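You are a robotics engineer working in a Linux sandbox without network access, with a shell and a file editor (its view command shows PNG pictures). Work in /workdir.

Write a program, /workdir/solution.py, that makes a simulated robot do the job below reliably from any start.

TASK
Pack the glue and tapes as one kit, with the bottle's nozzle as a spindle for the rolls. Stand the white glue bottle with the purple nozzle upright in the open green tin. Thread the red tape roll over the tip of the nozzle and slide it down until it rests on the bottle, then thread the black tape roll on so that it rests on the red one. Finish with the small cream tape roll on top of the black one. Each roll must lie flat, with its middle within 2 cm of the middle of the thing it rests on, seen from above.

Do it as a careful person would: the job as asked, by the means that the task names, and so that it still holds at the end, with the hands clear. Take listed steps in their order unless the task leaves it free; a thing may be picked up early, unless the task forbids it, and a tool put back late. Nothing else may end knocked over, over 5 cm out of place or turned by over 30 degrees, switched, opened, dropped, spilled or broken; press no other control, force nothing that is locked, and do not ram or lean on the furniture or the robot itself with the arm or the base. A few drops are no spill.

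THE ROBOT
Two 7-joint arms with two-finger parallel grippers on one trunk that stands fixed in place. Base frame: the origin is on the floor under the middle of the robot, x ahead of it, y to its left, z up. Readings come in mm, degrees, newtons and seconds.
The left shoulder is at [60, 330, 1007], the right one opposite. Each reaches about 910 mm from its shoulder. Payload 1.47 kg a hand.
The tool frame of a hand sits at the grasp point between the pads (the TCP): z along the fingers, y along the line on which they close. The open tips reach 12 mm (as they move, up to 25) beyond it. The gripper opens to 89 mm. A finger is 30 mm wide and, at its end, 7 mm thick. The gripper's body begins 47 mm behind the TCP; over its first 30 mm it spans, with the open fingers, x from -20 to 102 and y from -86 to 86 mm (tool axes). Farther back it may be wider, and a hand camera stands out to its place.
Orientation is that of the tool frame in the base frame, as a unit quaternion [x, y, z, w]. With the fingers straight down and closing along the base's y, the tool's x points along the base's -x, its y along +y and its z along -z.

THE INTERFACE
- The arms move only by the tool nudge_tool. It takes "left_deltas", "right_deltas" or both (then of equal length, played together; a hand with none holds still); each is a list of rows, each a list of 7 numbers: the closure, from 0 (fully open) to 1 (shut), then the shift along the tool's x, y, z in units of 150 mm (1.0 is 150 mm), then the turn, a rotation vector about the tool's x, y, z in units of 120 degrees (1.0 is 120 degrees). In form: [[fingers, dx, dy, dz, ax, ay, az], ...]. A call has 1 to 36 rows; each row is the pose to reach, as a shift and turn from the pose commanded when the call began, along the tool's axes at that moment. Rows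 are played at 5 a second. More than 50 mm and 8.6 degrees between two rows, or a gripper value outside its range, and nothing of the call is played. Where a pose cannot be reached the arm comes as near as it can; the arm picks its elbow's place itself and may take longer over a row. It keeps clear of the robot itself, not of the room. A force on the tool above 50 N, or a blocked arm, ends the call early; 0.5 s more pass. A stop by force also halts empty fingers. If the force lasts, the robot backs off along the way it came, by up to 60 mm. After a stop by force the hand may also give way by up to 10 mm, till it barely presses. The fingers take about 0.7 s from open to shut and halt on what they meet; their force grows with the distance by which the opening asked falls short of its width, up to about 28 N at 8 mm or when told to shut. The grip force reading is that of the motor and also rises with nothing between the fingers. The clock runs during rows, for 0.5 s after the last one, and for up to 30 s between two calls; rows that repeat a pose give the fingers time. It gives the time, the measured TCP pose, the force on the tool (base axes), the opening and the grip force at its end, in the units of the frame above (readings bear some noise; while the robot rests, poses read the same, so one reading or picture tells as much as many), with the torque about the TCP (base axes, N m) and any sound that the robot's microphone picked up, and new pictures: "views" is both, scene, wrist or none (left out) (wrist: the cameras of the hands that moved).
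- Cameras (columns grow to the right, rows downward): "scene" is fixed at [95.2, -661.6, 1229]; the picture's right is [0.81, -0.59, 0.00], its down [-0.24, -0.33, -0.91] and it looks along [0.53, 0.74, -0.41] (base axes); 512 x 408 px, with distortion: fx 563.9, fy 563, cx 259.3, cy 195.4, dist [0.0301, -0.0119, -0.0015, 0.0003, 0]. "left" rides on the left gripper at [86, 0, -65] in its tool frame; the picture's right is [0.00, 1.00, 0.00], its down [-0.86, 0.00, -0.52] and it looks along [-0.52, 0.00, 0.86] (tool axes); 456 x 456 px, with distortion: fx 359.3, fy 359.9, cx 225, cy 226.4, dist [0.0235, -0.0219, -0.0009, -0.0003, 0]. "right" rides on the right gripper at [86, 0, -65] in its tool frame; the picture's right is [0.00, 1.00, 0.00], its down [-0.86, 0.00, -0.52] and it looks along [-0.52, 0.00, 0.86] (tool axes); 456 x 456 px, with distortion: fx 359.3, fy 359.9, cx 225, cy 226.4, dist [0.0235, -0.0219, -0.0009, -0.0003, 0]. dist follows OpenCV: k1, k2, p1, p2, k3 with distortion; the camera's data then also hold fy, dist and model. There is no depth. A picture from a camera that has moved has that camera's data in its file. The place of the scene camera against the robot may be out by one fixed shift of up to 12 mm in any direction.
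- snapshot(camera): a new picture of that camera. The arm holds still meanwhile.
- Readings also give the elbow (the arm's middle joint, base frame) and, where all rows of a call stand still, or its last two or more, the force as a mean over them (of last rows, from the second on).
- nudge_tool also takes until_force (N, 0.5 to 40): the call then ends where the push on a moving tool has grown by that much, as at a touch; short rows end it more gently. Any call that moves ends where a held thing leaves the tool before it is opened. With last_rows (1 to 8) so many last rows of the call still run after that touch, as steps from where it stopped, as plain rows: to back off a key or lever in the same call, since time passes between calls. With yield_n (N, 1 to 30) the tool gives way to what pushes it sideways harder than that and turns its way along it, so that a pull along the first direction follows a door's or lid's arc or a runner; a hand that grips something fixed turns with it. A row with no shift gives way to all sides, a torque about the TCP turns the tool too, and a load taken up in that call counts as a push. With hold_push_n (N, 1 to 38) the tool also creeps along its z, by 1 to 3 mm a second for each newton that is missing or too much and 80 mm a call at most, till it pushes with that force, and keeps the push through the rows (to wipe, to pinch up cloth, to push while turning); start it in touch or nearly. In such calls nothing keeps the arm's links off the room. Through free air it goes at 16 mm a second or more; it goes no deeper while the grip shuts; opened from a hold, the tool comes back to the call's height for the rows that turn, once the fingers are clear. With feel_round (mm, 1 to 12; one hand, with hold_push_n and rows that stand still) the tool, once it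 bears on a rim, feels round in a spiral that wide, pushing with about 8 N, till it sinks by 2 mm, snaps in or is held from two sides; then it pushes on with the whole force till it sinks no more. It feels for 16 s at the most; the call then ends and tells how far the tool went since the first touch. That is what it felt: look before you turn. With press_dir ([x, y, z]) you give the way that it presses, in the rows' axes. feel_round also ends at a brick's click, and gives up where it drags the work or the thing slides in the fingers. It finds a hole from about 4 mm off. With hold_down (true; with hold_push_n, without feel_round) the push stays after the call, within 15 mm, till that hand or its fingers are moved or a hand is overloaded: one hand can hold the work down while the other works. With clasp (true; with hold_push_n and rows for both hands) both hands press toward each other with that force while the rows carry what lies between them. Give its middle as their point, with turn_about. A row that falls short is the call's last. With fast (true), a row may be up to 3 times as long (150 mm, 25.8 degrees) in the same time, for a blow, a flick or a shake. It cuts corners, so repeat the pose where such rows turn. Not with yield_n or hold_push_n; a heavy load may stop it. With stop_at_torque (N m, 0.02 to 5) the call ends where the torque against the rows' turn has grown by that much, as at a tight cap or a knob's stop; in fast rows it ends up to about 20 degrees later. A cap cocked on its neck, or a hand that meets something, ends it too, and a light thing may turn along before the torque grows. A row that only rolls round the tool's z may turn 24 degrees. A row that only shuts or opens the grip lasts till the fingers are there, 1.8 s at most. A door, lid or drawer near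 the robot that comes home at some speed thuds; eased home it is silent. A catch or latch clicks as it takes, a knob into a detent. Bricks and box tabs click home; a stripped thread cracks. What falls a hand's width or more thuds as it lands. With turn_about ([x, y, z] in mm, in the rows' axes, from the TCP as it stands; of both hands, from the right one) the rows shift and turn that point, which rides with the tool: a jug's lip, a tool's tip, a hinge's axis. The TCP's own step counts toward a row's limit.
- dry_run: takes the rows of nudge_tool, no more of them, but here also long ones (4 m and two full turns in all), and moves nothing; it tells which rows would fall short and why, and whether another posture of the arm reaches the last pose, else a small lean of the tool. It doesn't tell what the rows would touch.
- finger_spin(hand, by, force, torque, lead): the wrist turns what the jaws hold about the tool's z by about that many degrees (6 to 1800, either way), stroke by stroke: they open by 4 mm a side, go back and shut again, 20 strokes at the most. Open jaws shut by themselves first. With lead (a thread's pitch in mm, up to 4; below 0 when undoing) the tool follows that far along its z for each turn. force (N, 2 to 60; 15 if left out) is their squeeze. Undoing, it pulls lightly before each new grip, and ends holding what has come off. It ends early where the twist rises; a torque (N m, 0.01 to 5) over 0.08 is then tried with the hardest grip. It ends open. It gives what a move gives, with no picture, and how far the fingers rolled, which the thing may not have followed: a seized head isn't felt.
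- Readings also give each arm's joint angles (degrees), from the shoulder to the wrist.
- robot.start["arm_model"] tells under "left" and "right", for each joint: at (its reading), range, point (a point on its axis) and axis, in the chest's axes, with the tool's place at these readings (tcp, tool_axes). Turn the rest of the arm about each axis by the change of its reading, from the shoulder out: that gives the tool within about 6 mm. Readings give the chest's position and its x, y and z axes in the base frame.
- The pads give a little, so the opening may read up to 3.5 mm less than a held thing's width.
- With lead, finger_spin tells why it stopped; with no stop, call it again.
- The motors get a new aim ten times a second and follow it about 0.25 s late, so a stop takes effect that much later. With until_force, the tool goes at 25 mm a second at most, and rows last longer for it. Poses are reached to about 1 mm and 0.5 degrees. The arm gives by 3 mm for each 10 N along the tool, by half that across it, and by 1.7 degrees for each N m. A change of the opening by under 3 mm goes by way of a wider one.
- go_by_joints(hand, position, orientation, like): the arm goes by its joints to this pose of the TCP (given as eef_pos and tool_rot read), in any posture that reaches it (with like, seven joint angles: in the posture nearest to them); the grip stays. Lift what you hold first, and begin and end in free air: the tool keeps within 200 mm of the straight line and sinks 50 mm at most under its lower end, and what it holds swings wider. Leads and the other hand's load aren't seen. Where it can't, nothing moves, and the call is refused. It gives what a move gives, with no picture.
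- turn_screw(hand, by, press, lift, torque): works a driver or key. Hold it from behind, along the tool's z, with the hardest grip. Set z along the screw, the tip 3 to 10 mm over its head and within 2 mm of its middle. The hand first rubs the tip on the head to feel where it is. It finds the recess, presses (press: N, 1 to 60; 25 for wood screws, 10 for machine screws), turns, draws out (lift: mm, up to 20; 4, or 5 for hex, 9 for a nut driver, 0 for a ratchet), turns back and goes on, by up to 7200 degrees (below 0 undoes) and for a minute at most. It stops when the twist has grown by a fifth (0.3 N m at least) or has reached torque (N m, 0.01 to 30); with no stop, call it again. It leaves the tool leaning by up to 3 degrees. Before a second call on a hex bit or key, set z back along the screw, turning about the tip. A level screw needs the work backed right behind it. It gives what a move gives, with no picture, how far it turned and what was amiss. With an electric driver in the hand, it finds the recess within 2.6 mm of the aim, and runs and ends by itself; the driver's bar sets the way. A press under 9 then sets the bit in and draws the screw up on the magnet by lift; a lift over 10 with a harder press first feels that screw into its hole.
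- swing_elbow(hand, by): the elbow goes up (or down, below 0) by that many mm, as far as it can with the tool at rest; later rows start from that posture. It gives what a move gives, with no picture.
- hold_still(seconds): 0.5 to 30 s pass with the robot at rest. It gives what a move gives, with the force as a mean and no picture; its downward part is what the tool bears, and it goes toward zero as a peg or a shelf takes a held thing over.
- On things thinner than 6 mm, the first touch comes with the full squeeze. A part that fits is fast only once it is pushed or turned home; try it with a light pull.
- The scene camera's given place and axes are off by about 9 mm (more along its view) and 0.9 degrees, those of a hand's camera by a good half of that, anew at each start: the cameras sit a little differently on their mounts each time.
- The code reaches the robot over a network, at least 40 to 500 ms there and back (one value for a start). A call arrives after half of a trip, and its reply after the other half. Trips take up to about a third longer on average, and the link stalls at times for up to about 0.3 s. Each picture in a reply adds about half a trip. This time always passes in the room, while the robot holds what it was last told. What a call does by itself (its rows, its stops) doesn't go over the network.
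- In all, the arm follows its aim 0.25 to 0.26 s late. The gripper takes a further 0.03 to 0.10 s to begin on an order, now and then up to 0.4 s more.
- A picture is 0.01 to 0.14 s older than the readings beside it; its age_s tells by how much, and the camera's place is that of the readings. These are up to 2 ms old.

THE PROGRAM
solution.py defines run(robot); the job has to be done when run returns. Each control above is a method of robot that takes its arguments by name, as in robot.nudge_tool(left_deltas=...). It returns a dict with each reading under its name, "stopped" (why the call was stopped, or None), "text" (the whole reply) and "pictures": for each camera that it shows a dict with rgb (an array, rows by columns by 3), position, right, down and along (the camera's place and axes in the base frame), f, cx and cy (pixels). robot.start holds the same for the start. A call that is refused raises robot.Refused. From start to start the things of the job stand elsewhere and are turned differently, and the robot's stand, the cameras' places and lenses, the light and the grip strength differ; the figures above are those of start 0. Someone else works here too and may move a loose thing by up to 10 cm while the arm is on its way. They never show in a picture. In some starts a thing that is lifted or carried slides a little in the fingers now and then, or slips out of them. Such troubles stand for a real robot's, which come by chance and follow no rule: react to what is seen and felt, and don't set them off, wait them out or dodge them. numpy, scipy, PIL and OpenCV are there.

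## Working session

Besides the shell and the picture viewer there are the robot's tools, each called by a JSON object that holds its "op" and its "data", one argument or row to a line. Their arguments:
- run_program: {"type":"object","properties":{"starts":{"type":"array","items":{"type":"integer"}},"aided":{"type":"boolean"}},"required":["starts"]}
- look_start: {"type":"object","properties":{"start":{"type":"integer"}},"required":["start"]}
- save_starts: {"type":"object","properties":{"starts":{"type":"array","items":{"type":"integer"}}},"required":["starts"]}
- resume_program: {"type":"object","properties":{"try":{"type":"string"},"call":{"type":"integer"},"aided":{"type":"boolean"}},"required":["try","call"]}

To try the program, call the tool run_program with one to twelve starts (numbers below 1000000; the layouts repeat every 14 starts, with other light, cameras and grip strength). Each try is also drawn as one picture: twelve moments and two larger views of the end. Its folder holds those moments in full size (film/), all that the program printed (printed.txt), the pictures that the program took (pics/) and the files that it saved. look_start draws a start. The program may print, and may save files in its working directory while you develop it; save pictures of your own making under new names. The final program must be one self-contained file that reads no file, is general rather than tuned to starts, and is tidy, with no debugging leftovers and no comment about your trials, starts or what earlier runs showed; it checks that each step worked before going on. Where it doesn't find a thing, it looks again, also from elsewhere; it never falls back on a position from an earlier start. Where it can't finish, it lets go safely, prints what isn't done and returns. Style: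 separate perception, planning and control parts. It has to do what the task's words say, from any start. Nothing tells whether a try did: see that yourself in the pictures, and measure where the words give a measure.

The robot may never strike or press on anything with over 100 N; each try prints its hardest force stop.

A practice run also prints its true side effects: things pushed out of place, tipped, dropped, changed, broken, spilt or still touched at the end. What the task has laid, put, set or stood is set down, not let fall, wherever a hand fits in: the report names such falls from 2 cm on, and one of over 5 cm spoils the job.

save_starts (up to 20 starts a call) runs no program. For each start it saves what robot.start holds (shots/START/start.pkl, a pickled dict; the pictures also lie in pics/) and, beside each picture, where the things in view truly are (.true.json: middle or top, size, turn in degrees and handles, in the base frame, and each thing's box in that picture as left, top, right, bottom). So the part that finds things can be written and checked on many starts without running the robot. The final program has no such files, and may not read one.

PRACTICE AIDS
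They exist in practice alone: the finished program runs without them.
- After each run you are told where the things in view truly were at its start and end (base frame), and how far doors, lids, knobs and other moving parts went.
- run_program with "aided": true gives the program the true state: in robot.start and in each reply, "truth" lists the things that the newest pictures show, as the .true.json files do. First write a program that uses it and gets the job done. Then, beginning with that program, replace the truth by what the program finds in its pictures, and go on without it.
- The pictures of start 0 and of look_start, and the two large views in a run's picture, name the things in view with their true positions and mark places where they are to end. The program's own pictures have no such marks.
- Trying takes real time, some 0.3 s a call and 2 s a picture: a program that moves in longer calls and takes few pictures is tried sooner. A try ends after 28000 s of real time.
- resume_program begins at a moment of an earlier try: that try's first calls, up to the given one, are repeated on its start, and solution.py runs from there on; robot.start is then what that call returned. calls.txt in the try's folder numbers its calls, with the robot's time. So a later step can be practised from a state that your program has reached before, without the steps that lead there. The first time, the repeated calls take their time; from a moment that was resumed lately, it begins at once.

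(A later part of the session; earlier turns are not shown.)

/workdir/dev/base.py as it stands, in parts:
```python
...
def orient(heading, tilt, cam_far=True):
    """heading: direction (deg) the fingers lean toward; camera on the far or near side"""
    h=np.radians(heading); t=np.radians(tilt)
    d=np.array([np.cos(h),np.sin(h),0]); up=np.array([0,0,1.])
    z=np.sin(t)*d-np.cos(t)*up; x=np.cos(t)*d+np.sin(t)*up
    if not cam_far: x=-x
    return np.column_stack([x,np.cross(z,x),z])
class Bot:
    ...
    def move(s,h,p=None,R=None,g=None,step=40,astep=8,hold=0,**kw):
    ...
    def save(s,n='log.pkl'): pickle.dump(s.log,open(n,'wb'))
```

{"op": "run_program", "data": {
  "starts": [0],
  "aided": true
}}

```text
start 0: the program ran to its end; ended at 71 s after 34 calls; force stops 0; side effects: none; picture: runs/003_start0/film.png
truly, at the start (base frame, mm): glue bottle middle [535.0, -128.0, 820.0], turned -100.0 degrees; battery tin top [597.0, 68.0, 754.0], turned 46.0 degrees; insulating tape middle [617.0, 265.0, 759.0], turned 96.0 degrees; insulating tape middle [733.0, 253.0, 759.0], turned 41.0 degrees; paper tape roll middle [610.0, -310.0, 760.0], turned 150.0 degrees; battery tin middle [597.0, 68.0, 775.0], turned 46.0 degrees
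truly, at the end (base frame, mm): glue bottle middle [535.0, -128.0, 820.0], turned -100.0 degrees; battery tin top [597.0, 68.0, 754.0], turned 46.0 degrees; insulating tape middle [617.0, 265.0, 759.0], turned 96.0 degrees; insulating tape middle [733.0, 253.0, 759.0], turned 41.0 degrees; paper tape roll middle [610.0, -310.0, 760.0], turned 150.0 degrees; transmitter power switch middle [846.0, 239.0, 810.0], slid to 0.0 (shut 0.0, open 8.0); round data plug middle [842.0, 182.0, 771.0], turned -14.0 degrees; radio transmitter middle [928.0, 277.0, 779.0], turned -14.0 degrees; bench brush middle [800.0, -360.0, 764.0], turned -80.0 degrees; broken propeller middle [863.0, 410.0, 753.0], turned 121.0 degrees; battery tin middle [597.0, 68.0, 775.0], turned 46.0 degrees; earbud cord middle [889.0, 436.0, 753.0]; data cable middle [776.0, -62.0, 753.0]; earphone cord middle [978.0, 429.0, 752.0]; battery pack middle [945.0, -280.0, 764.0], turned 13.0 degrees; kitchen scale middle [900.0, -525.0, 759.0], turned -86.0 degrees
truly, parts that move: transmitter power switch slides from 0 (shut) to 8 (open) mm: 0 at the start, 0 to 0 on the way, 0 at the end; roll trim slider slides from -8 (shut) to 8 (open) mm: -0 at the start, -0 to -0 on the way, -0 at the end; pitch stick turns from 0 (shut) to 24 (open) degrees: 0 at the start, 0 to 0 on the way, 0 at the end; throttle stick turns from -24 (shut) to 24 (open) degrees: -24 at the start, -24 to -24 on the way, -24 at the end; right channel knob turns from 0 (shut) to 270 (open) degrees: 0 at the start, 0 to 0 on the way, 0 at the end
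 pos [ 519.8 -420.3  774. ] err [-0.2 -0.3 24. ] [ 0.   -0.11  0.46] F [1.2, 0.4, 0.9] w 42.3 0.0 J [-64.4, 31.3, 53.5, 126.5, -39.7, 40.9, 17.2] stopped in row 8 (right hand): the force on the tool changed by as much as was asked; the commanded pose now lies on the row's line, as far along as the tool got []
right t 49.4 pos [ 519.4 -419.7  789.1] err [-0.6  0.3 -0.9] [ 0.    0.   -0.11] F [1.1, 0.3, -0.3] w 26.9 0.0 J [-66.3, 29.3, 56.0, 126.7, -37.1, 42.3, 15.1] None []
right t 51.5 pos [ 519.9 -419.8  775.1] err [-0.1  0.2 25.1] [ 0.   -0.11 -0.11] F [-0.1, -1.2, 0.2] w 27.1 0.4 J [-64.2, 31.0, 53.4, 126.5, -39.2, 40.9, 16.5] stopped in row 7 (right hand): the force on the tool changed by as much as was asked; the commanded pose now lies on the row's line, as far along as the tool got []
right t 53.1 pos [ 519.8 -420.5  790.1] err [-0.2 -0.5  0.1] [ 0.    0.   -0.11] F [-0.5, -0.6, 0.6] w 0.0 21.5 J [-66.0, 29.0, 55.7, 126.6, -36.6, 42.2, 14.7] None []
right t 55.2 pos [ 519.8 -420.5  774.6] err [-0.2 -0.5 24.6] [ 0.   -0.11 -0.11] F [0.3, -0.5, 0.0] w 0.0 21.8 J [-63.8, 30.8, 52.8, 126.5, -38.8, 40.6, 16.2] stopped in row 7 (right hand): the force on the tool changed by as much as was asked; the commanded pose now lies on the row's line, as far along as the tool got []
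right t 56.7 pos [ 519.1 -418.9  899. ] err [-0.9  1.1 -1. ] [0.23 0.34 0.34] F [0.4, -1.1, -0.8] w 88.7 0.0 J [-82.9, 14.1, 74.8, 123.6, -16.8, 53.4, 1.8] None []
right t 59.0 pos [ 609.5 -310.9  829.4] err [-0.5 -0.9 -0.6] [-0.16 -0.09 -0.28] F [-0.2, 0.2, -0.7] w 88.7 0.1 J [-34.1, 20.8, 29.9, 129.1, -66.2, 6.7, 55.5] None []
right t 60.9 pos [ 609.4 -310.5  830.3] err [-0.6 -0.5  0.3] [0.46 0.03 0.11] F [0.9, 0.5, 0.1] w 88.7 0.1 J [-48.7, 24.7, 48.5, 130.7, -161.3, 24.3, 146.4] None []
taken dict_keys(['stopped', 'text', 'taken', 'truth', 'pictures'])
left t 64.5 pos [551.2 265.3 999.9] err [ 1.2  0.3 -0.1] [-0.    0.16 -0.16] F [0.0, 0.2, -0.7] w 88.9 0.1 J [35.2, 4.3, -28.7, 107.0, 2.3, 69.2, -84.2] None []
left t 67.7 pos [616.6 263.6 901. ] err [-0.4 -1.4  1. ] [0.13 0.02 0.39] F [-0.9, 0.7, 0.4] w 88.9 0.0 J [44.2, 9.9, -36.4, 132.0, 5.3, 10.4, 4.5] None []
left t 68.9 pos [616.1 265.2 830.4] err [-0.9  0.2  0.4] [ 0.03  0.27 -0.11] F [-0.5, -1.3, 0.6] w 88.9 0.0 J [29.4, 19.2, -19.1, 133.1, 19.1, -1.0, -6.1] None []
left t 70.3 pos [733.8 254.  845.9] err [ 0.8  1.  -4.1] [ 0.03 -0.45 -0.11] F [0.5, 0.9, -0.3] w 88.9 0.1 J [24.0, 34.5, -17.8, 104.2, 17.7, 14.0, -4.2] None []
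```

```bash
cd /workdir; ls runs/003_start0 runs/003_start0/pics | grep -v json | tr '\n' ' '; head -n 26 runs/003_start0/printed.txt | cut -c1-230; cat > dev/tile.py <<'E'
import sys,cv2,numpy as np,os
out=sys.argv[1]; n=int(sys.argv[2]); ims=[]
for f in sys.argv[3:]:
    im=cv2.imread(f); k=456/max(im.shape[:2]); im=cv2.resize(im,None,fx=k,fy=k,interpolation=cv2.INTER_AREA)
    im=cv2.copyMakeBorder(im,0,456-im.shape[0],0,456-im.shape[1],0)
    cv2.putText(im,os.path.basename(f)[:-4],(5,15),0,0.5,(0,255,255),1); ims.append(im)
while len(ims)%n: ims.append(np.zeros_like(ims[0]))
cv2.imwrite(out,np.vstack([np.hstack(ims[i:i+n]) for i in range(0,len(ims),n)]))
E
python3 dev/tile.py viz/a.png 4 $(ls runs/003_start0/pics/*.png | grep -v 000_)
```

```text
runs/003_start0: calls.txt film film.png log.pkl pics printed.txt solution.py  runs/003_start0/pics: 000_left.png 000_right.png 000_scene.png 002_right.png 002_scene.png 003_right.png 004_right.png 005_right.png 007_right.png 008_right.png 010_right.png 014_right.png 014_scene.png 036_right.png 037_right.png 038_right.png 041_left.png 042_left.png 043_left.png 043_scene.png right t 3.0 pos [ 500.9 -250.6  999.9] err [ 0.9 -0.6 -0.1] [ 0.24 -0.08 -0.16] F [-0.3, 0.7, 0.4] w 88.7 0.0 J [66.6, -8.7, -53.4, 116.9, -7.5, 68.8, -73.8] None []
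right t 6.1 pos [ 498.9 -249.4  999.9] err [-1.1  0.6 -0.1] [0.09 0.39 0.13] F [-0.3, 0.7, 0.3] w 88.7 0.1 J [42.1, -21.9, -28.0, 137.1, -21.6, 44.2, 27.4] None []
right t 7.8 pos [ 535.2 -128.2  939.4] err [ 0.2 -0.2 -0.6] [-0.03 -0.45  0.02] F [0.1, -0.1, 0.5] w 88.7 0.0 J [56.0, -5.0, -33.5, 139.0, -4.5, 15.7, 0.9] None []
right t 9.2 pos [ 535.3 -127.3  921. ] err [0.3 0.7 1. ] [ 0.31 -0.02  0.04] F [-0.2, -0.1, -0.1] w 88.7 0.0 J [56.0, 2.8, -37.9, 152.2, -15.9, -25.2, 11.3] None []
right t 12.9 pos [ 535.  -127.9  899.7] err [ 0.   0.1 -0.3] [-0.17  0.23 -0.04] F [-0.2, -0.4, -0.7] w 88.7 0.0 J [-63.2, 12.9, 81.9, 138.9, -42.5, 11.9, 29.8] None []
right t 14.9 pos [ 534.3 -127.8  899.3] err [-0.7  0.2 -0.7] [-0.32  0.07  0.32] F [0.4, -0.8, 1.0] w 88.7 0.0 J [-32.2, 9.2, 62.5, 129.4, -54.5, 38.4, 90.6] None []
right t 18.6 pos [ 536.  -128.4  900.1] err [ 1.  -0.4  0.1] [ 0.43  0.05 -0.35] F [-1.1, -0.5, -0.5] w 88.7 0.0 J [-66.9, 41.9, 85.6, 132.6, -43.3, 27.7, -15.1] None []
right t 20.6 pos [ 534.9 -128.5  911.3] err [-0.1 -0.5  1.3] [ 0.02 -0.11  0.4 ] F [-0.1, -1.3, 0.5] w 88.7 0.1 J [-37.2, 27.8, 68.7, 110.2, -29.3, 62.4, 19.0] None []
right t 21.9 pos [ 533.7 -128.3 1000.5] err [-1.3 -0.3  0.5] [-0.07  0.34 -0.29] F [0.2, 0.9, -1.0] w 88.7 0.0 J [-42.6, 22.5, 76.5, 101.8, -22.9, 73.7, 14.3] None []
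right t 24.4 pos [ 479.  -248.7 1000. ] err [-1.   1.3  0. ] [-0.02  0.13 -0.08] F [0.0, -0.5, -0.7] w 88.7 0.0 J [-109.4, 77.3, 101.9, 151.5, -41.7, 29.3, -37.4] None []
right t 25.9 pos [ 491.3 -215.2  877.8] err [ 1.3 -0.2 -2.2] [-0.04 -0.19 -0.11] F [0.2, 0.6, -0.1] w 88.7 0.1 J [-101.7, 96.0, 65.1, 151.6, -54.3, 8.3, -61.7] None []
right hand would fall short: row 9, 10, 11, 12, 13 (row 9: the arm is stretched; short by 48.0 mm and 7.0 degrees; no clear posture reaches the last pose from here)
right t 27.8 pos [ 478.5 -250.5 1003.3] err [-1.5 -0.5  3.3] [-0.12 -0.4   0.36] F [0.2, -0.2, 0.3] w 88.7 0.0 J [-109.8, 76.7, 103.0, 151.3, -40.4, 30.0, -37.2] None []
right t 30.6 pos [ 502.7 -400.7  996.9] err [ 2.7 -0.7 -3.1] [ 0.46  0.23 -0.11] F [0.0, -0.7, 0.6] w 88.7 0.1 J [-107.6, 22.1, 107.5, 116.9, -21.8, 71.2, 8.3] None []
right t 33.2 pos [ 518.  -421.1  788.8] err [-2.  -1.1 -1.2] [-0.11  0.    0.  ] F [-0.7, 0.8, 1.0] w 88.7 0.1 J [-68.5, 30.8, 58.2, 126.7, -39.7, 43.2, 16.8] None []
right t 36.1 pos [ 520.8 -418.8  762.1] err [ 0.8  1.2 12.1] [-0.11  0.    0.  ] F [-0.7, -0.4, 0.1] w 88.7 0.1 J [-64.1, 34.1, 53.2, 126.0, -43.6, 40.7, 19.6] stopped in row 11 (right hand): the force on the tool changed by as mu
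right t 37.6 pos [ 519.6 -421.3  790.1] err [-0.4 -1.3  0.1] [-0.11  0.    0.  ] F [-0.8, 0.0, 0.4] w 76.2 0.0 J [-67.8, 30.4, 57.6, 126.4, -38.8, 43.1, 16.2] None []
right t 40.2 pos [ 520.  -419.2  767. ] err [ 0.   0.8 17. ] [ 0.    0.   -0.11] F [-0.2, -0.6, 0.0] w 76.2 0.2 J [-64.3, 32.9, 53.4, 126.3, -42.0, 40.7, 18.5] stopped in row 10 (right hand): the force on the tool changed by as mu
right t 41.7 pos [ 520.  -420.7  789.6] err [ 0.  -0.7 -0.4] [ 0.    0.   -0.11] F [-0.3, -0.3, 0.1] w 62.1 0.0 J [-67.2, 30.0, 57.0, 126.5, -38.1, 42.8, 15.7] None []
right t 44.1 pos [ 520.9 -419.6  770.6] err [ 0.9  0.4 20.6] [ 0.    0.   -0.11] F [0.7, 0.7, 0.4] w 62.1 0.1 J [-64.2, 32.2, 53.4, 126.2, -40.9, 40.9, 17.7] stopped in row 9 (right hand): the force on the tool changed by as much 
right t 45.7 pos [ 520.8 -420.2  789.7] err [ 0.8 -0.2 -0.3] [ 0.    0.   -0.11] F [-0.4, 1.0, -0.6] w 42.3 0.0 J [-66.6, 29.7, 56.4, 126.4, -37.6, 42.6, 15.4] None []
right t 48.0 pos [ 519.8 -420.3  774. ] err [-0.2 -0.3 24. ] [ 0.   -0.11  0.46] F [1.2, 0.4, 0.9] w 42.3 0.0 J [-64.4, 31.3, 53.5, 126.5, -39.7, 40.9, 17.2] stopped in row 8 (right hand): the force on the tool changed by as much 
right t 49.4 pos [ 519.4 -419.7  789.1] err [-0.6  0.3 -0.9] [ 0.    0.   -0.11] F [1.1, 0.3, -0.3] w 26.9 0.0 J [-66.3, 29.3, 56.0, 126.7, -37.1, 42.3, 15.1] None []
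right t 51.5 pos [ 519.9 -419.8  775.1] err [-0.1  0.2 25.1] [ 0.   -0.11 -0.11] F [-0.1, -1.2, 0.2] w 27.1 0.4 J [-64.2, 31.0, 53.4, 126.5, -39.2, 40.9, 16.5] stopped in row 7 (right hand): the force on the tool changed by as muc
right t 53.1 pos [ 519.8 -420.5  790.1] err [-0.2 -0.5  0.1] [ 0.    0.   -0.11] F [-0.5, -0.6, 0.6] w 0.0 21.5 J [-66.0, 29.0, 55.7, 126.6, -36.6, 42.2, 14.7] None []
right t 55.2 pos [ 519.8 -420.5  774.6] err [-0.2 -0.5 24.6] [ 0.   -0.11 -0.11] F [0.3, -0.5, 0.0] w 0.0 21.8 J [-63.8, 30.8, 52.8, 126.5, -38.8, 40.6, 16.2] stopped in row 7 (right hand): the force on the tool changed by as much
```

View /workdir/viz/a.png

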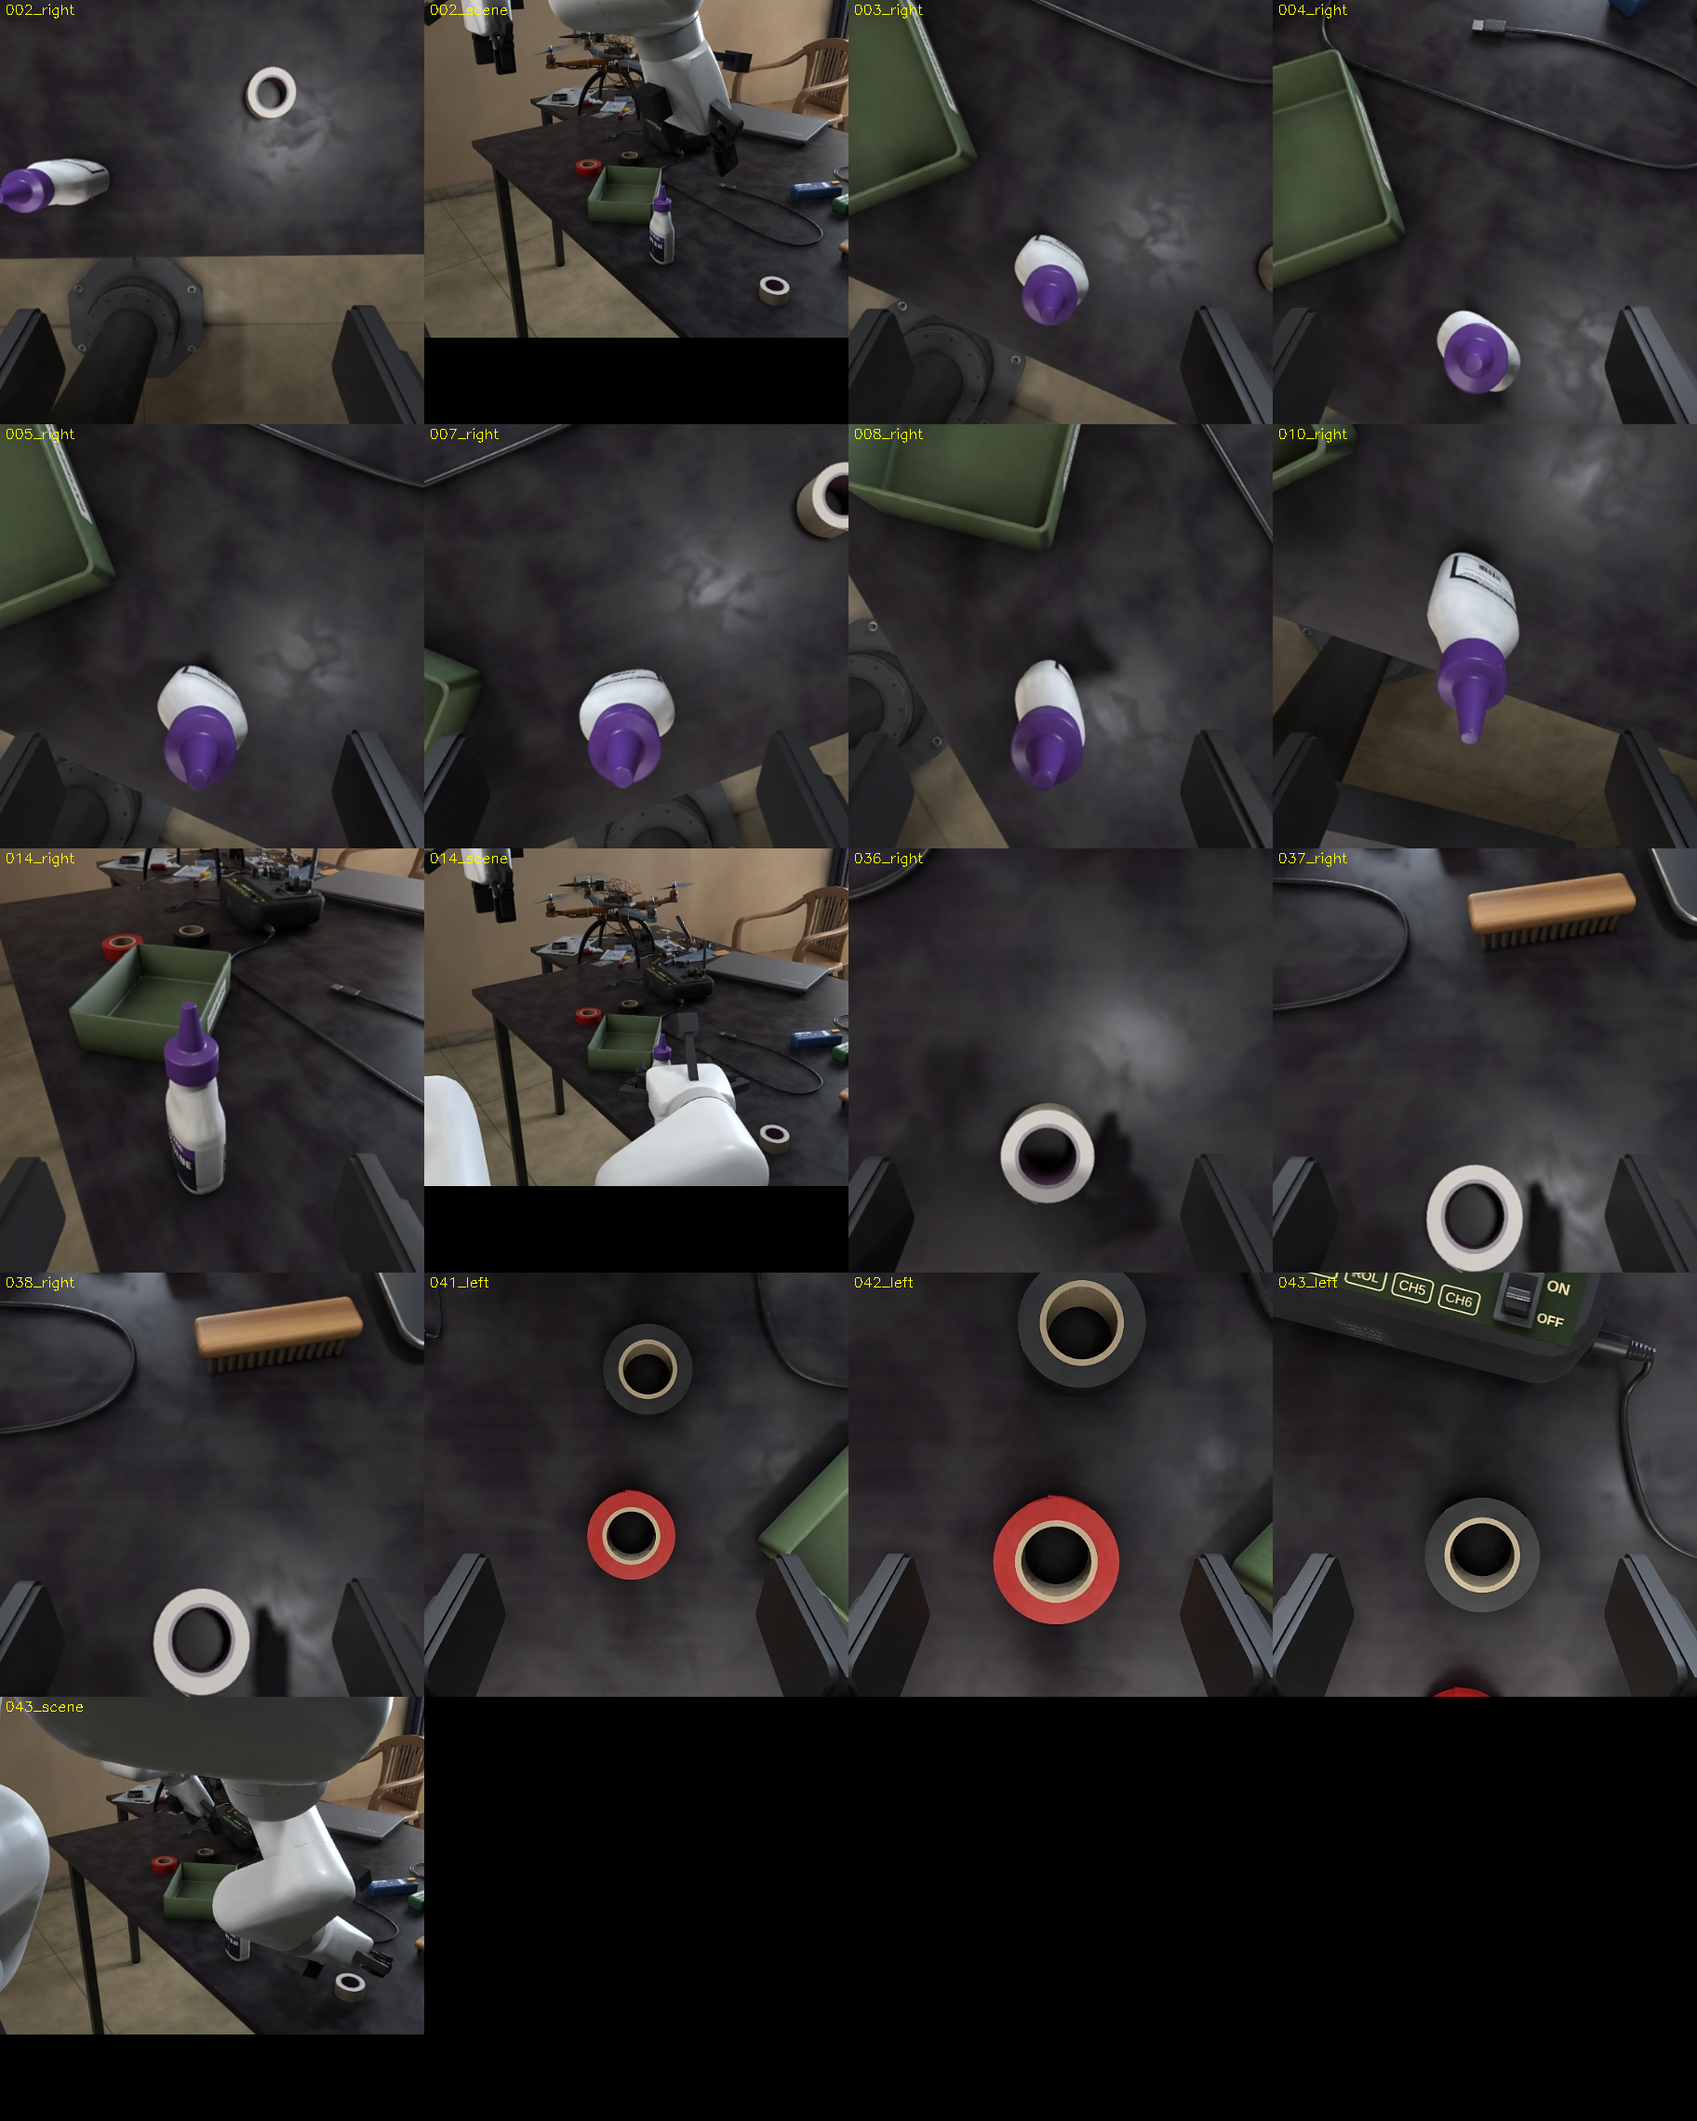

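```bash
cd /workdir; cat > dev/geo.py <<'E'
import pickle,numpy as np,cv2
from scipy.spatial.transform import Rotation as Rot
from scipy.optimize import least_squares
from scipy.ndimage import map_coordinates
from skimage import measure
E
python3 -c "import skimage" ; python3 -c "import matplotlib; print('mpl')"; cat > dev/geo.py <<'E'
import pickle,numpy as np,cv2
from scipy.spatial.transform import Rotation as Rot
from scipy.optimize import least_squares
from scipy.ndimage import map_coordinates
L=pickle.load(open('runs/003_start0/log.pkl','rb'))
def K(p): return np.array([[p['f'],0,p['cx']],[0,p['fy'],p['cy']],[0,0,1]])
def pose(p): return np.array(p['position']),np.column_stack([p['right'],p['down'],p['along']])
def norm(p,uv): 
    n=cv2.undistortPoints(uv.reshape(-1,1,2).astype(float),K(p),np.array(p['dist'])).reshape(-1,2); return np.c_[n,np.ones(len(n))]
obs=[]
for o in L[1:8]:
    p=o['pictures']['right']; im=p['rgb'].astype(np.float32)
    f=im[...,2]-im[...,1]
    f4=cv2.resize(f,None,fx=4,fy=4,interpolation=cv2.INTER_CUBIC)
    m=(f4>0.5*np.median(f[f>40])).astype(np.uint8)
    cs,_=cv2.findContours(m,cv2.RETR_EXTERNAL,cv2.CHAIN_APPROX_NONE); c=max(cs,key=cv2.contourArea)[::6,0]
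    uv=(c+0.5)/4-0.5
    obs.append((p,norm(p,uv)))
    P,R=pose(p); T=Rot.from_quat(o['right_tool_rot']).as_matrix()
    print(np.round(T.T@(P-o['right_eef_pos']),1),np.round(T.T@R,3)[:,2],np.median(f[f>40]),p['age_s'])
def res(x):
    out=[]
    cx,cy,rc,z1,z2,r3,z3,r4=x[6:]
    zz=np.r_[np.linspace(z1,z2,30),np.linspace(z3,140,50)]; rr=np.r_[np.full(30,rc),np.linspace(r3,r4,50)]
    for p,n in obs:
        P,R=pose(p); P=P+R@x[:3]; R=R@Rot.from_rotvec(x[3:6]/100).as_matrix()
        d=n@R.T
        t=(750+zz[None]-P[2])/d[:,2:3]
        e=np.hypot(P[0]+t*d[:,:1]-cx,P[1]+t*d[:,1:2]-cy)-rr
        out.append(e.min(1))
    return np.r_[np.concatenate(out),x[:3]/50,x[3:6]/10,(z3-z2-2)]
r=least_squares(res,[0,0,0,0,0,0,535,-128,14.5,95,112,7,114,3],loss='soft_l1',f_scale=0.3)
print(np.round(r.x,2),np.std(r.fun))
# radial profiles of rolls
for i,c,cen in [(-3,'left',(617,265,769)),(-2,'left',(617,265,769)),(-1,'left',(733,253,769)),(-6,'right',(610,-310,771)),(-5,'right',(610,-310,771))]:
    p=L[i]['pictures'][c]; P,R=pose(p)
    if c=='right': P=P+R@r.x[:3]; R=R@Rot.from_rotvec(r.x[3:6]/100).as_matrix()
    g=np.arange(-40,40,0.2); X,Y=np.meshgrid(g,g); W=np.stack([X+cen[0],Y+cen[1],0*X+cen[2]],-1).reshape(-1,3)
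    uv=cv2.projectPoints((W-P)@R,np.zeros(3),np.zeros(3),K(p),np.array(p['dist']))[0].reshape(400,400,2).astype(np.float32)
    im=cv2.remap(p['rgb'][...,::-1],uv,None,cv2.INTER_CUBIC).copy()
    for k in range(0,400,50): cv2.line(im,(k,195),(k,205),(0,255,0)); cv2.line(im,(195,k),(205,k),(0,255,0))
    cv2.imwrite(f'viz/r{-i}.png',im)
E
python3 dev/geo.py; python3 dev/tile.py viz/a.png 3 viz/r[0-9].png runs/003_start0/pics/002_scene.png
```

```text
[ 85.5   0.7 -65.1] [-0.516 -0.001  0.856] 64.0 0.043
[ 85.5   0.2 -65.5] [-0.516 -0.     0.857] 62.0 0.031
[ 85.1   0.5 -65.1] [-0.517 -0.001  0.856] 67.0 0.033
[ 85.8   0.8 -64.7] [-0.518 -0.     0.855] 67.0 0.039
[ 85.3  -0.4 -65.4] [-0.515  0.     0.857] 61.0 0.045
[ 85.4   0.2 -64.5] [-0.517 -0.001  0.856] 67.0 0.031
[ 86.   -0.4 -65.7] [-0.515  0.     0.857] 53.0 0.03
[ 3.5900e+00 -4.3800e+00  3.6300e+00  9.3000e-01  4.5000e-01  9.2000e-01
  5.3443e+02 -1.2874e+02  1.4260e+01  9.8170e+01  1.1254e+02  7.6200e+00
  1.1456e+02  3.0200e+00] 0.8096295654426267Traceback (most recent call last):
  File "<string>", line 1, in <module>
    import skimage
ModuleNotFoundError: No module named 'skimage'
Traceback (most recent call last):
  File "<string>", line 1, in <module>
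    import matplotlib; print('mpl')
    ^^^^^^^^^^^^^^^^^
ModuleNotFoundError: No module named 'matplotlib'
```

View /workdir/viz/a.png

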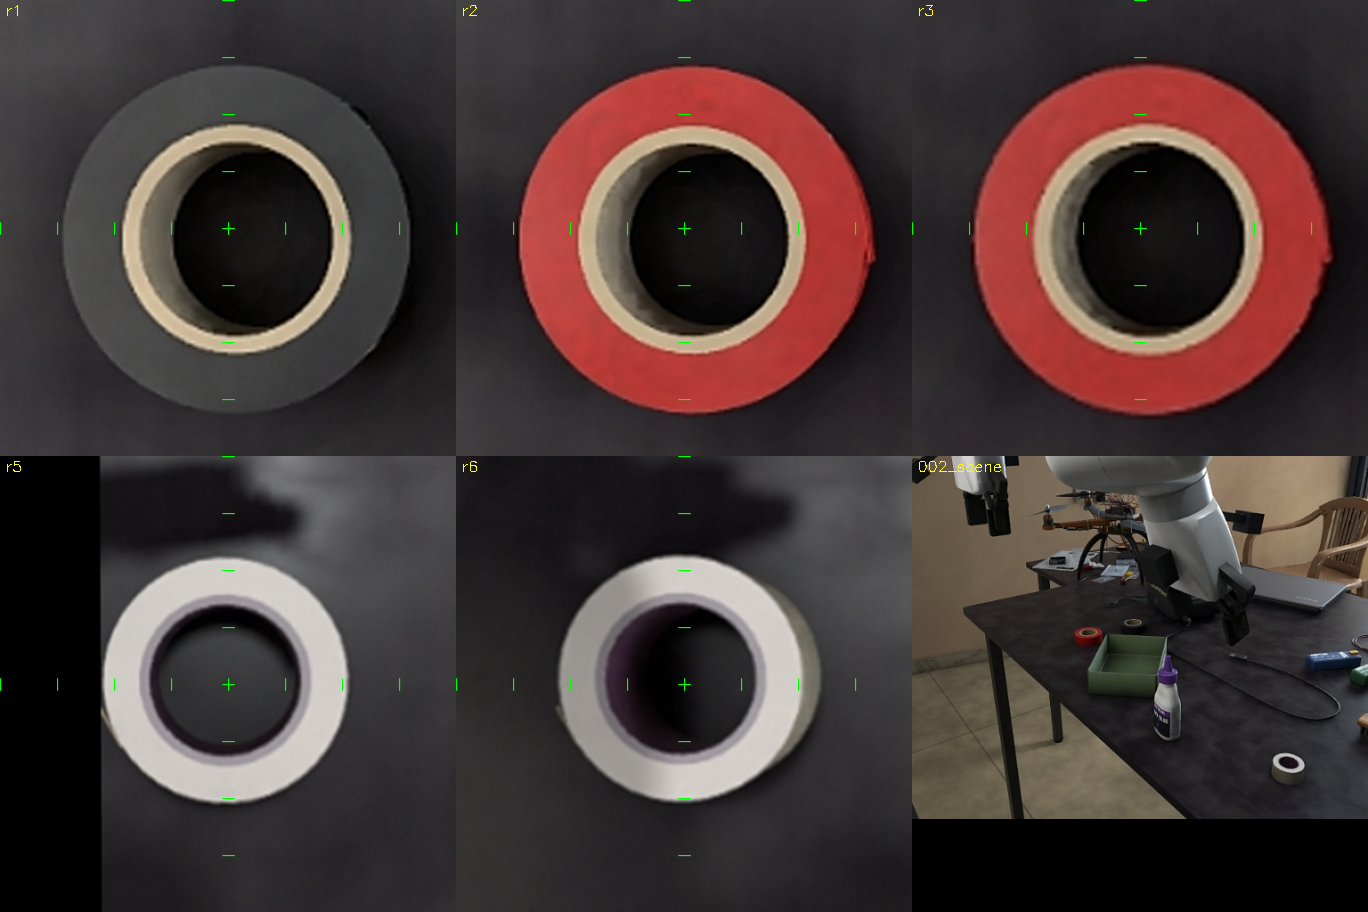

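```bash
cd /workdir; cat > dev/e2.py <<'E'
def ext(w): return 12+55*np.cos(np.arcsin((35.465-(89-w)/2)/55))-42.04
def run(robot):
    b=Bot(robot)
    SH={'left':np.array([60,330.]),'right':np.array([60,-330.])}
    def az(h,p): d=np.array(p[:2])-SH[h]; return np.degrees(np.arctan2(d[1],d[0]))
    def truth(name,k=0):
        t=b.last['truth']; o=[o for o in t if o['name']==name and 'centre' in o]; return o[k]
    def show():
        print('   TRUTH',[(o['name'][:5],o['centre'],o.get('tilt'),o.get('yaw')) for o in b.last['truth'] if 'centre' in o and o['name'] in('glue bottle','insulating tape','paper tape roll','battery tin')])
    def mv(*a,**k):
        o=b.move(*a,**k)
        if k.get('views'): show()
        return o
    for h,y in(('right',-300),('left',300)):
        o=robot.go_by_joints(hand=h,position=[560,y,1060],orientation=list(Rot.from_matrix(orient(0,25)).as_quat()),like=[0,-10,0,120,0,30,0]); b.last.update(o); print(o['time_s'],o[h+'_joint angles'],o[h+'_eef_pos'])
        mv(h,[620,y*0.85,1070],orient(0,30),views='wrist')
    mv('left',[450,400,1070],orient(-30,25))
    tin=np.array(truth('battery tin')['centre'][:2])
    up=np.array([0,0,1.])
    def tcp(xy,ztip,w,R):
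        t=np.arccos(-R[2,2]); 
        # pad centre 10 mm behind the tip; lowest corner at ztip
        c=np.array([*xy,ztip+15*np.sin(t)+10*np.cos(t)])
        return c-R[:,2]*(ext(w)-10)
    # bottle
    h='right'; p=np.array(truth('glue bottle')['centre'][:2]); T=25
    R=orient(az(h,p),T); g=tcp(p,845,29,R)
    mv(h,g+up*110,R,g=0.35,views='wrist'); p=np.array(truth('glue bottle')['centre'][:2]); g=tcp(p,845,29,R)
    mv(h,g+up*50,R,views='wrist')
    mv(h,g,R,step=10,views='wrist')
    mv(h,g=1,hold=3,views='wrist')
    mv(h,g+up*70,R,step=15,hold=3,views='wrist')
    tin=np.array(truth('battery tin')['centre'][:2])
    R2=orient(az(h,tin),T); g2=tcp(tin,849,29,R2)
    mv(h,g2+up*66,R2,step=25,views='both')
    mv(h,g2+up*12,R2,step=15)
    mv(h,g2-up*8,R2,step=2,until_force=2,views='wrist')
    mv(h,g=0.35,hold=3,views='wrist')
    mv(h,g2+up*90,R2,step=15,views='both')
    mv(h,[450,-400,1070],orient(30,25))
    for h,name,k,w,zrest in(('left','insulating tape',0,61,838),('left','insulating tape',1,61,857),('right','paper tape roll',0,42,876)):
        p=np.array(truth(name,k)['centre'][:2]); R=orient(az(h,p),T); g=tcp(p,753,w,R)
        mv(h,g+up*190,R,g=0,views='wrist'); p=np.array(truth(name,k)['centre'][:2]); g=tcp(p,753,w,R)
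        mv(h,g+up*50,R,g=1-(w+18)/89,views='wrist'); p=np.array(truth(name,k)['centre'][:2]); g=tcp(p,753,w,R)
        mv(h,g,R,step=10,views='wrist')
        mv(h,g=1,hold=3,views='wrist')
        mv(h,g+up*165,R,step=20,hold=3,views='wrist')
        c=np.array(truth('glue bottle')['centre'][:2]); a=az(h,c); R2=orient(a,T); g2=tcp(c,753,w,R2)
        back=np.array([np.cos(np.radians(a)),np.sin(np.radians(a)),0])
        mv(h,g2+up*160-back*55,R2,step=25,views='wrist')
        mv(h,g2+up*150,R2,step=15,views='wrist')
        mv(h,g2+up*max(120,zrest-750+10),R2,step=8,views='wrist')
        mv(h,g2+up*(zrest-750-12),R2,step=2,until_force=2,views='both')
        mv(h,g=1-(w+16)/89,hold=3,views='wrist')
        mv(h,g2+up*190,R2,step=15,views='both')
        mv(h,[450,SH[h][1]*1.2,1070],orient(-30*np.sign(SH[h][1]),25))
    b.save()
E
cat dev/base.py dev/e2.py > solution.py
```

```text
(no output)
```

{"op": "run_program", "data": {
  "starts": [0],
  "aided": true
}}

```text
start 0: the program ran to its end; ended at 115 s after 52 calls; force stops 0; side effects: none; picture: runs/004_start0/film.png
truly, at the start (base frame, mm): glue bottle middle [535.0, -128.0, 820.0], turned -100.0 degrees; battery tin top [597.0, 68.0, 754.0], turned 46.0 degrees; insulating tape middle [617.0, 265.0, 759.0], turned 96.0 degrees; insulating tape middle [733.0, 253.0, 759.0], turned 41.0 degrees; paper tape roll middle [610.0, -310.0, 760.0], turned 150.0 degrees; battery tin middle [597.0, 68.0, 775.0], turned 46.0 degrees
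truly, at the end (base frame, mm): glue bottle middle [598.0, 67.0, 824.0], turned -87.0 degrees; battery tin top [597.0, 68.0, 754.0], turned 46.0 degrees; insulating tape middle [547.0, 249.0, 759.0], turned 95.0 degrees; insulating tape middle [597.0, 68.0, 845.0], turned 27.0 degrees; paper tape roll middle [598.0, 67.0, 879.0], turned -178.0 degrees; anticlockwise propeller middle [739.0, 685.0, 980.0], turned -90.0 degrees; front left motor middle [739.0, 685.0, 948.0], turned to 0.0 degrees (shut 0.0, open 360.0)
truly, parts that move: transmitter power switch slides from 0 (shut) to 8 (open) mm: 0 at the start, 0 to 0 on the way, 0 at the end; roll trim slider slides from -8 (shut) to 8 (open) mm: -0 at the start, -0 to -0 on the way, -0 at the end; front left motor turns from 0 (shut) to 360 (open) degrees: 0 at the start, 0 to 0 on the way, 0 at the end; yaw trim slider slides from -8 (shut) to 8 (open) mm: -0 at the start, -0 to -0 on the way, -0 at the end; pitch stick turns from 0 (shut) to 24 (open) degrees: 0 at the start, 0 to 0 on the way, 0 at the end; bind button slides from 0 (shut) to 2 (open) mm: -0 at the start, -0 to -0 on the way, -0 at the end; throttle stick turns from -24 (shut) to 24 (open) degrees: -24 at the start, -24 to -24 on the way, -24 at the end; right channel knob turns from 0 (shut) to 270 (open) degrees: 0 at the start, 0 to 0 on the way, 0 at the end
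9, 21.2, 114.9, -10.8, 27.5, 7.7] None []
   TRUTH [('glue ', [598.0, 67.0, 824.0], 0, -87.0), ('insul', [547.0, 249.0, 759.0], 0, 95.0), ('insul', [597.0, 68.0, 845.0], 5, 28.0), ('paper', [555.0, 31.0, 919.0], 0, -179.0), ('batte', [597.0, 68.0, 775.0], 0, 46.0)]
right t 102.9 pos [591.8  66.4 932.5] err [-1.6  2.8  1.7] [ 0.33 -0.09 -0.04] F [-0.5, 1.2, -0.3] w 41.1 28.0 J [19.2, 24.7, 19.6, 100.9, -14.1, 31.4, 9.3] None []
   TRUTH [('glue ', [598.0, 67.0, 824.0], 0, -87.0), ('insul', [547.0, 249.0, 759.0], 0, 95.0), ('insul', [597.0, 68.0, 845.0], 5, 28.0), ('paper', [595.0, 69.0, 913.0], 0, -178.0), ('batte', [597.0, 68.0, 775.0], 0, 46.0)]
right t 104.3 pos [591.9  62.7 916.7] err [-1.5 -0.9 -0.1] [ 0.22 -0.12 -0.06] F [-0.1, 0.7, 0.5] w 41.1 27.8 J [19.2, 25.5, 19.0, 102.4, -14.7, 29.1, 9.5] None []
   TRUTH [('glue ', [598.0, 67.0, 824.0], 0, -87.0), ('insul', [547.0, 249.0, 759.0], 0, 95.0), ('insul', [597.0, 68.0, 845.0], 5, 28.0), ('paper', [596.0, 66.0, 897.0], 0, -178.0), ('batte', [597.0, 68.0, 775.0], 0, 46.0)]
right t 107.4 pos [594.1  64.1 899.1] err [0.7 0.5 4.3] [-0.18  0.09 -0.26] F [-0.1, -0.2, -0.6] w 41.1 27.8 J [20.3, 27.4, 17.7, 102.7, -16.4, 26.8, 10.8] stopped in row 11 (right hand): the force on the tool changed by as much as was asked; the commanded pose now lies on the row's line, as far along as the tool got []
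   TRUTH [('glue ', [598.0, 68.0, 824.0], 0, -87.0), ('insul', [547.0, 249.0, 759.0], 0, 95.0), ('insul', [597.0, 68.0, 845.0], 5, 27.0), ('paper', [598.0, 67.0, 879.0], 0, -178.0), ('batte', [597.0, 68.0, 775.0], 0, 46.0)]
right t 109.2 pos [594.2  64.1 899.1] err None None F [0.7, 0.4, 0.2] w 57.8 0.0 J [20.3, 27.4, 17.7, 102.7, -16.4, 26.8, 10.8] None []
   TRUTH [('glue ', [598.0, 67.0, 824.0], 0, -87.0), ('insul', [547.0, 249.0, 759.0], 0, 95.0), ('insul', [597.0, 68.0, 845.0], 5, 27.0), ('paper', [598.0, 67.0, 879.0], 0, -178.0), ('batte', [597.0, 68.0, 775.0], 0, 46.0)]
right t 111.0 pos [592.6  62.3 970.4] err [-0.8 -1.3 -0.4] [0.02 0.21 0.37] F [0.7, -0.4, 0.5] w 57.8 0.1 J [18.5, 21.7, 20.3, 98.9, -12.1, 35.9, 8.0] None []
   TRUTH [('glue ', [598.0, 67.0, 824.0], 0, -87.0), ('insul', [547.0, 249.0, 759.0], 0, 95.0), ('insul', [597.0, 68.0, 845.0], 5, 27.0), ('paper', [598.0, 67.0, 879.0], 0, -178.0), ('batte', [597.0, 68.0, 775.0], 0, 46.0)]
right t 114.5 pos [ 449.7 -396.3 1070.6] err [-0.3 -0.3  0.6] [ 0.03 -0.02 -0.14] F [0.6, 0.2, 0.0] w 57.8 0.0 J [-5.3, -30.9, -11.0, 135.0, 14.1, 58.5, -51.5] None []
```

```bash
cd /workdir; python3 - <<'E'
import re
for l in open('runs/004_start0/printed.txt').read().splitlines()[:75]:
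    if 'TRUTH' in l:
        t=eval(l.split('TRUTH')[1]); print('      ',' | '.join(f"{[int(v) for v in o[1]]} t{o[2]}" for o in t[:3]))
    else:
        l=re.sub(r'J \[.*?\]','',l); l=re.sub(r'err .* F','F',l); print(l[:100])
E
ls runs/004_start0/pics/*left.png | xargs -n1 basename | tr '\n' ' '; python3 dev/tile.py viz/a.png 4 $(ls runs/004_start0/pics/*left.png | tail -n 14 | head -n 4) $(ls runs/004_start0/pics/*left.png | tail -n 8)
```

```text
3.6 [1.0, -13.8, 2.8, 125.1, -1.8, 43.8, 5.0] [560.4, -300.3, 1060.0]
right t 4.7 pos [ 619.6 -254.7 1069.5] F [-0.5, 0.0, 0.6] w 88.7 0.2  None []
       [535, -128, 820] t0 | [617, 265, 759] t0 | [733, 253, 759] t0
8.5 [4.0, -13.9, -0.1, 125.3, -2.4, 43.7, 5.3] [559.7, 300.4, 1059.7]
left t 9.5 pos [ 620.2  253.7 1072. ] F [0.4, -0.3, -0.6] w 88.9 0.1  None []
       [535, -128, 820] t0 | [617, 265, 759] t0 | [733, 253, 759] t0
left t 11.5 pos [ 449.7  399.9 1067.6] F [-1.0, -0.3, -0.2] w 88.9 0.0  None []
right t 13.2 pos [ 528.3 -130.6  984.4] F [0.1, -0.4, -0.9] w 58.0 0.1  None []
       [535, -128, 820] t0 | [617, 265, 759] t0 | [733, 253, 759] t0
right t 14.4 pos [ 531.1 -130.5  925.1] F [-0.4, 0.1, 0.3] w 58.0 0.2  None []
       [535, -128, 820] t0 | [617, 265, 759] t0 | [733, 253, 759] t0
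right t 16.4 pos [ 528.3 -129.2  872.1] F [-0.2, 0.1, 0.2] w 58.0 0.1  None []
       [535, -128, 820] t0 | [617, 265, 759] t0 | [733, 253, 759] t0
right t 18.3 pos [ 528.3 -129.3  872.1] F [0.3, -0.7, -0.6] w 29.7 27.9  None []
       [535, -127, 820] t1 | [617, 265, 759] t0 | [733, 253, 759] t0
right t 20.7 pos [ 529.5 -131.6  944.3] F [0.3, -0.3, -1.2] w 29.7 28.0  None []
       [536, -129, 892] t1 | [617, 265, 759] t0 | [733, 253, 759] t0
right t 23.3 pos [593.2  65.1 941.9] F [-0.7, -0.1, -1.2] w 29.7 27.8  None []
       [599, 68, 890] t1 | [617, 265, 759] t0 | [733, 253, 759] t0
right t 24.9 pos [591.8  64.2 890.4] F [-0.5, -0.3, -1.2] w 29.7 27.2  None []
right t 27.5 pos [591.8  65.1 876.2] F [-0.2, 0.2, 0.7] w 29.7 27.7  stopped in row 10 (right hand):
       [598, 69, 824] t1 | [617, 265, 759] t0 | [733, 253, 759] t0
right t 29.5 pos [591.3  64.4 876.2] F [-0.4, -0.3, -0.1] w 57.7 0.1  None []
       [598, 67, 824] t0 | [617, 265, 759] t0 | [733, 253, 759] t0
right t 31.7 pos [592.4  63.6 969. ] F [0.0, 0.4, -1.0] w 57.7 0.1  None []
       [598, 67, 824] t0 | [617, 265, 759] t0 | [733, 253, 759] t0
right t 35.1 pos [ 451.9 -400.8 1068.2] F [-0.6, -0.2, 0.4] w 57.7 0.0  None []
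left t 37.3 pos [612.1 264.8 967.9] F [0.2, -0.2, 0.1] w 88.9 0.0  None []
       [598, 67, 824] t0 | [617, 265, 759] t0 | [733, 253, 759] t0
left t 38.9 pos [611.8 265.2 827.8] F [-0.4, 0.5, -0.1] w 78.7 0.0  None []
       [598, 67, 824] t0 | [595, 257, 760] t0 | [733, 253, 759] t0
left t 40.9 pos [590.6 257.2 779. ] F [-0.6, -0.6, 0.7] w 78.7 0.0  None []
       [598, 67, 824] t0 | [552, 240, 759] t0 | [733, 253, 759] t0
left t 43.4 pos [590.3 257.4 779. ] F [0.3, -0.2, -0.4] w 0.0 22.4  None []
       [598, 67, 824] t0 | [547, 249, 759] t0 | [733, 253, 759] t0
left t 46.6 pos [591.6 257.6 942.2] F [-0.3, 0.9, -0.1] w 0.0 22.8  None []
       [598, 67, 824] t0 | [547, 249, 759] t0 | [733, 253, 759] t0
left t 48.8 pos [545.   93.8 937. ] F [0.0, -0.1, 0.9] w 0.0 22.7  None []
       [598, 67, 824] t0 | [547, 249, 759] t0 | [733, 253, 759] t0
left t 50.4 pos [594.   67.5 929.6] F [-0.3, -0.2, 0.4] w 0.0 22.7  None []
       [598, 67, 824] t0 | [547, 249, 759] t0 | [733, 253, 759] t0
left t 51.9 pos [599.6  67.7 920.9] F [-2.0, 1.3, 26.9] w 0.0 21.8  None []
       [601, 67, 824] t2 | [547, 249, 759] t0 | [733, 253, 759] t0
left t 53.2 pos [600.6  67.9 921.3] F [0.2, -0.3, 1.6] w 0.0 22.6  stopped in row 3 (left hand): the
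       [602, 67, 825] t3 | [547, 249, 759] t0 | [733, 253, 759] t0
left t 55.5 pos [600.8  67.4 920.3] F [-0.1, -0.6, 0.5] w 76.6 0.1  None []
       [598, 67, 824] t0 | [547, 249, 759] t0 | [733, 253, 759] t0
left t 57.0 pos [594.5  68.1 969.8] F [0.1, 0.7, 0.1] w 76.6 0.0  None []
       [598, 67, 824] t0 | [547, 249, 759] t0 | [733, 253, 759] t0
left t 59.9 pos [ 448.8  397.  1070. ] F [0.1, 0.6, 0.0] w 76.6 0.1  None []
left t 62.4 pos [730.3 253.6 967.1] F [0.8, 0.7, 1.3] w 88.8 0.1  None []
       [598, 67, 824] t0 | [547, 249, 759] t0 | [733, 253, 759] t0
left t 63.9 pos [726.9 251.9 828.3] F [0.1, -0.4, 1.1] w 78.6 0.1  None []
       [598, 67, 824] t0 | [547, 249, 759] t0 | [733, 253, 759] t0
left t 65.9 pos [730.1 254.1 776.9] F [0.6, -0.5, 0.2] w 78.6 0.1  None []
       [598, 67, 824] t0 | [547, 249, 759] t0 | [733, 253, 759] t0
left t 67.7 pos [730.1 254.6 777.3] F [0.3, 0.0, 0.7] w 60.6 27.9  None []
       [598, 67, 824] t0 | [547, 249, 759] t0 | [734, 254, 760] t0
left t 70.9 pos [727.9 253.8 942.4] F [-0.5, 0.1, 0.1] w 60.6 28.2  None []
       [598, 67, 824] t0 | [547, 249, 759] t0 | [731, 254, 925] t0
left t 73.7 pos [545.3  91.9 939.7] F [-0.5, -0.2, -0.8] w 60.6 27.8  None []
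       [598, 67, 824] t0 | [547, 249, 759] t0 | [548, 90, 922] t0
left t 75.2 pos [593.7  69.6 928.6] F [0.9, -0.2, 0.1] w 60.6 27.8  None []
       [598, 67, 824] t0 | [547, 249, 759] t0 | [597, 68, 911] t0
left t 76.8 pos [594.6  68.5 897. ] F [-0.4, 0.1, 0.1] w 60.6 27.7  None []
       [598, 67, 824] t0 | [547, 249, 759] t0 | [598, 67, 879] t0
left t 80.1 pos [594.1  69.5 872.7] F [-0.7, -0.1, -0.2] w 60.6 27.4  None []
       [598, 67, 824] t0 | [547, 249, 759] t0 | [597, 68, 855] t0
left t 82.2 pos [594.4  69.1 872.8] F [-0.2, -0.2, -0.3] w 76.6 0.1  None []
       [598, 67, 824] t0 | [547, 249, 759] t0 | [597, 68, 845] t5
left t 84.4 pos [593.6  68.6 967.8] F [0.4, 0.7, -0.4] w 76.6 0.1  None []
       [598, 67, 824] t0 | [547, 249, 759] t0 | [597, 68, 845] t5
left t 87.2 pos [ 447.2  397.8 1068.3] F [-1.0, 0.3, 0.3] w 76.6 0.0  None []
right t 89.2 pos [ 605.  -308.3  969.1] F [0.4, 1.0, -0.3] w 88.8 0.0  None []
       [598, 67, 824] t0 | [547, 249, 759] t0 | [597, 68, 845] t5
000_left.png 005_left.png 021_left.png 023_left.png 024_left.png 025_left.png 027_left.png 028_left.png 030_left.png 031_left.png 032_left.png 033_left.png 034_left.png 036_left.png 038_left.png 039_left.png 040_left.png 042_left.png 043_left.png 045_left.png 046_left.png 047_left.png 048_left.png 049_left.png 
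```

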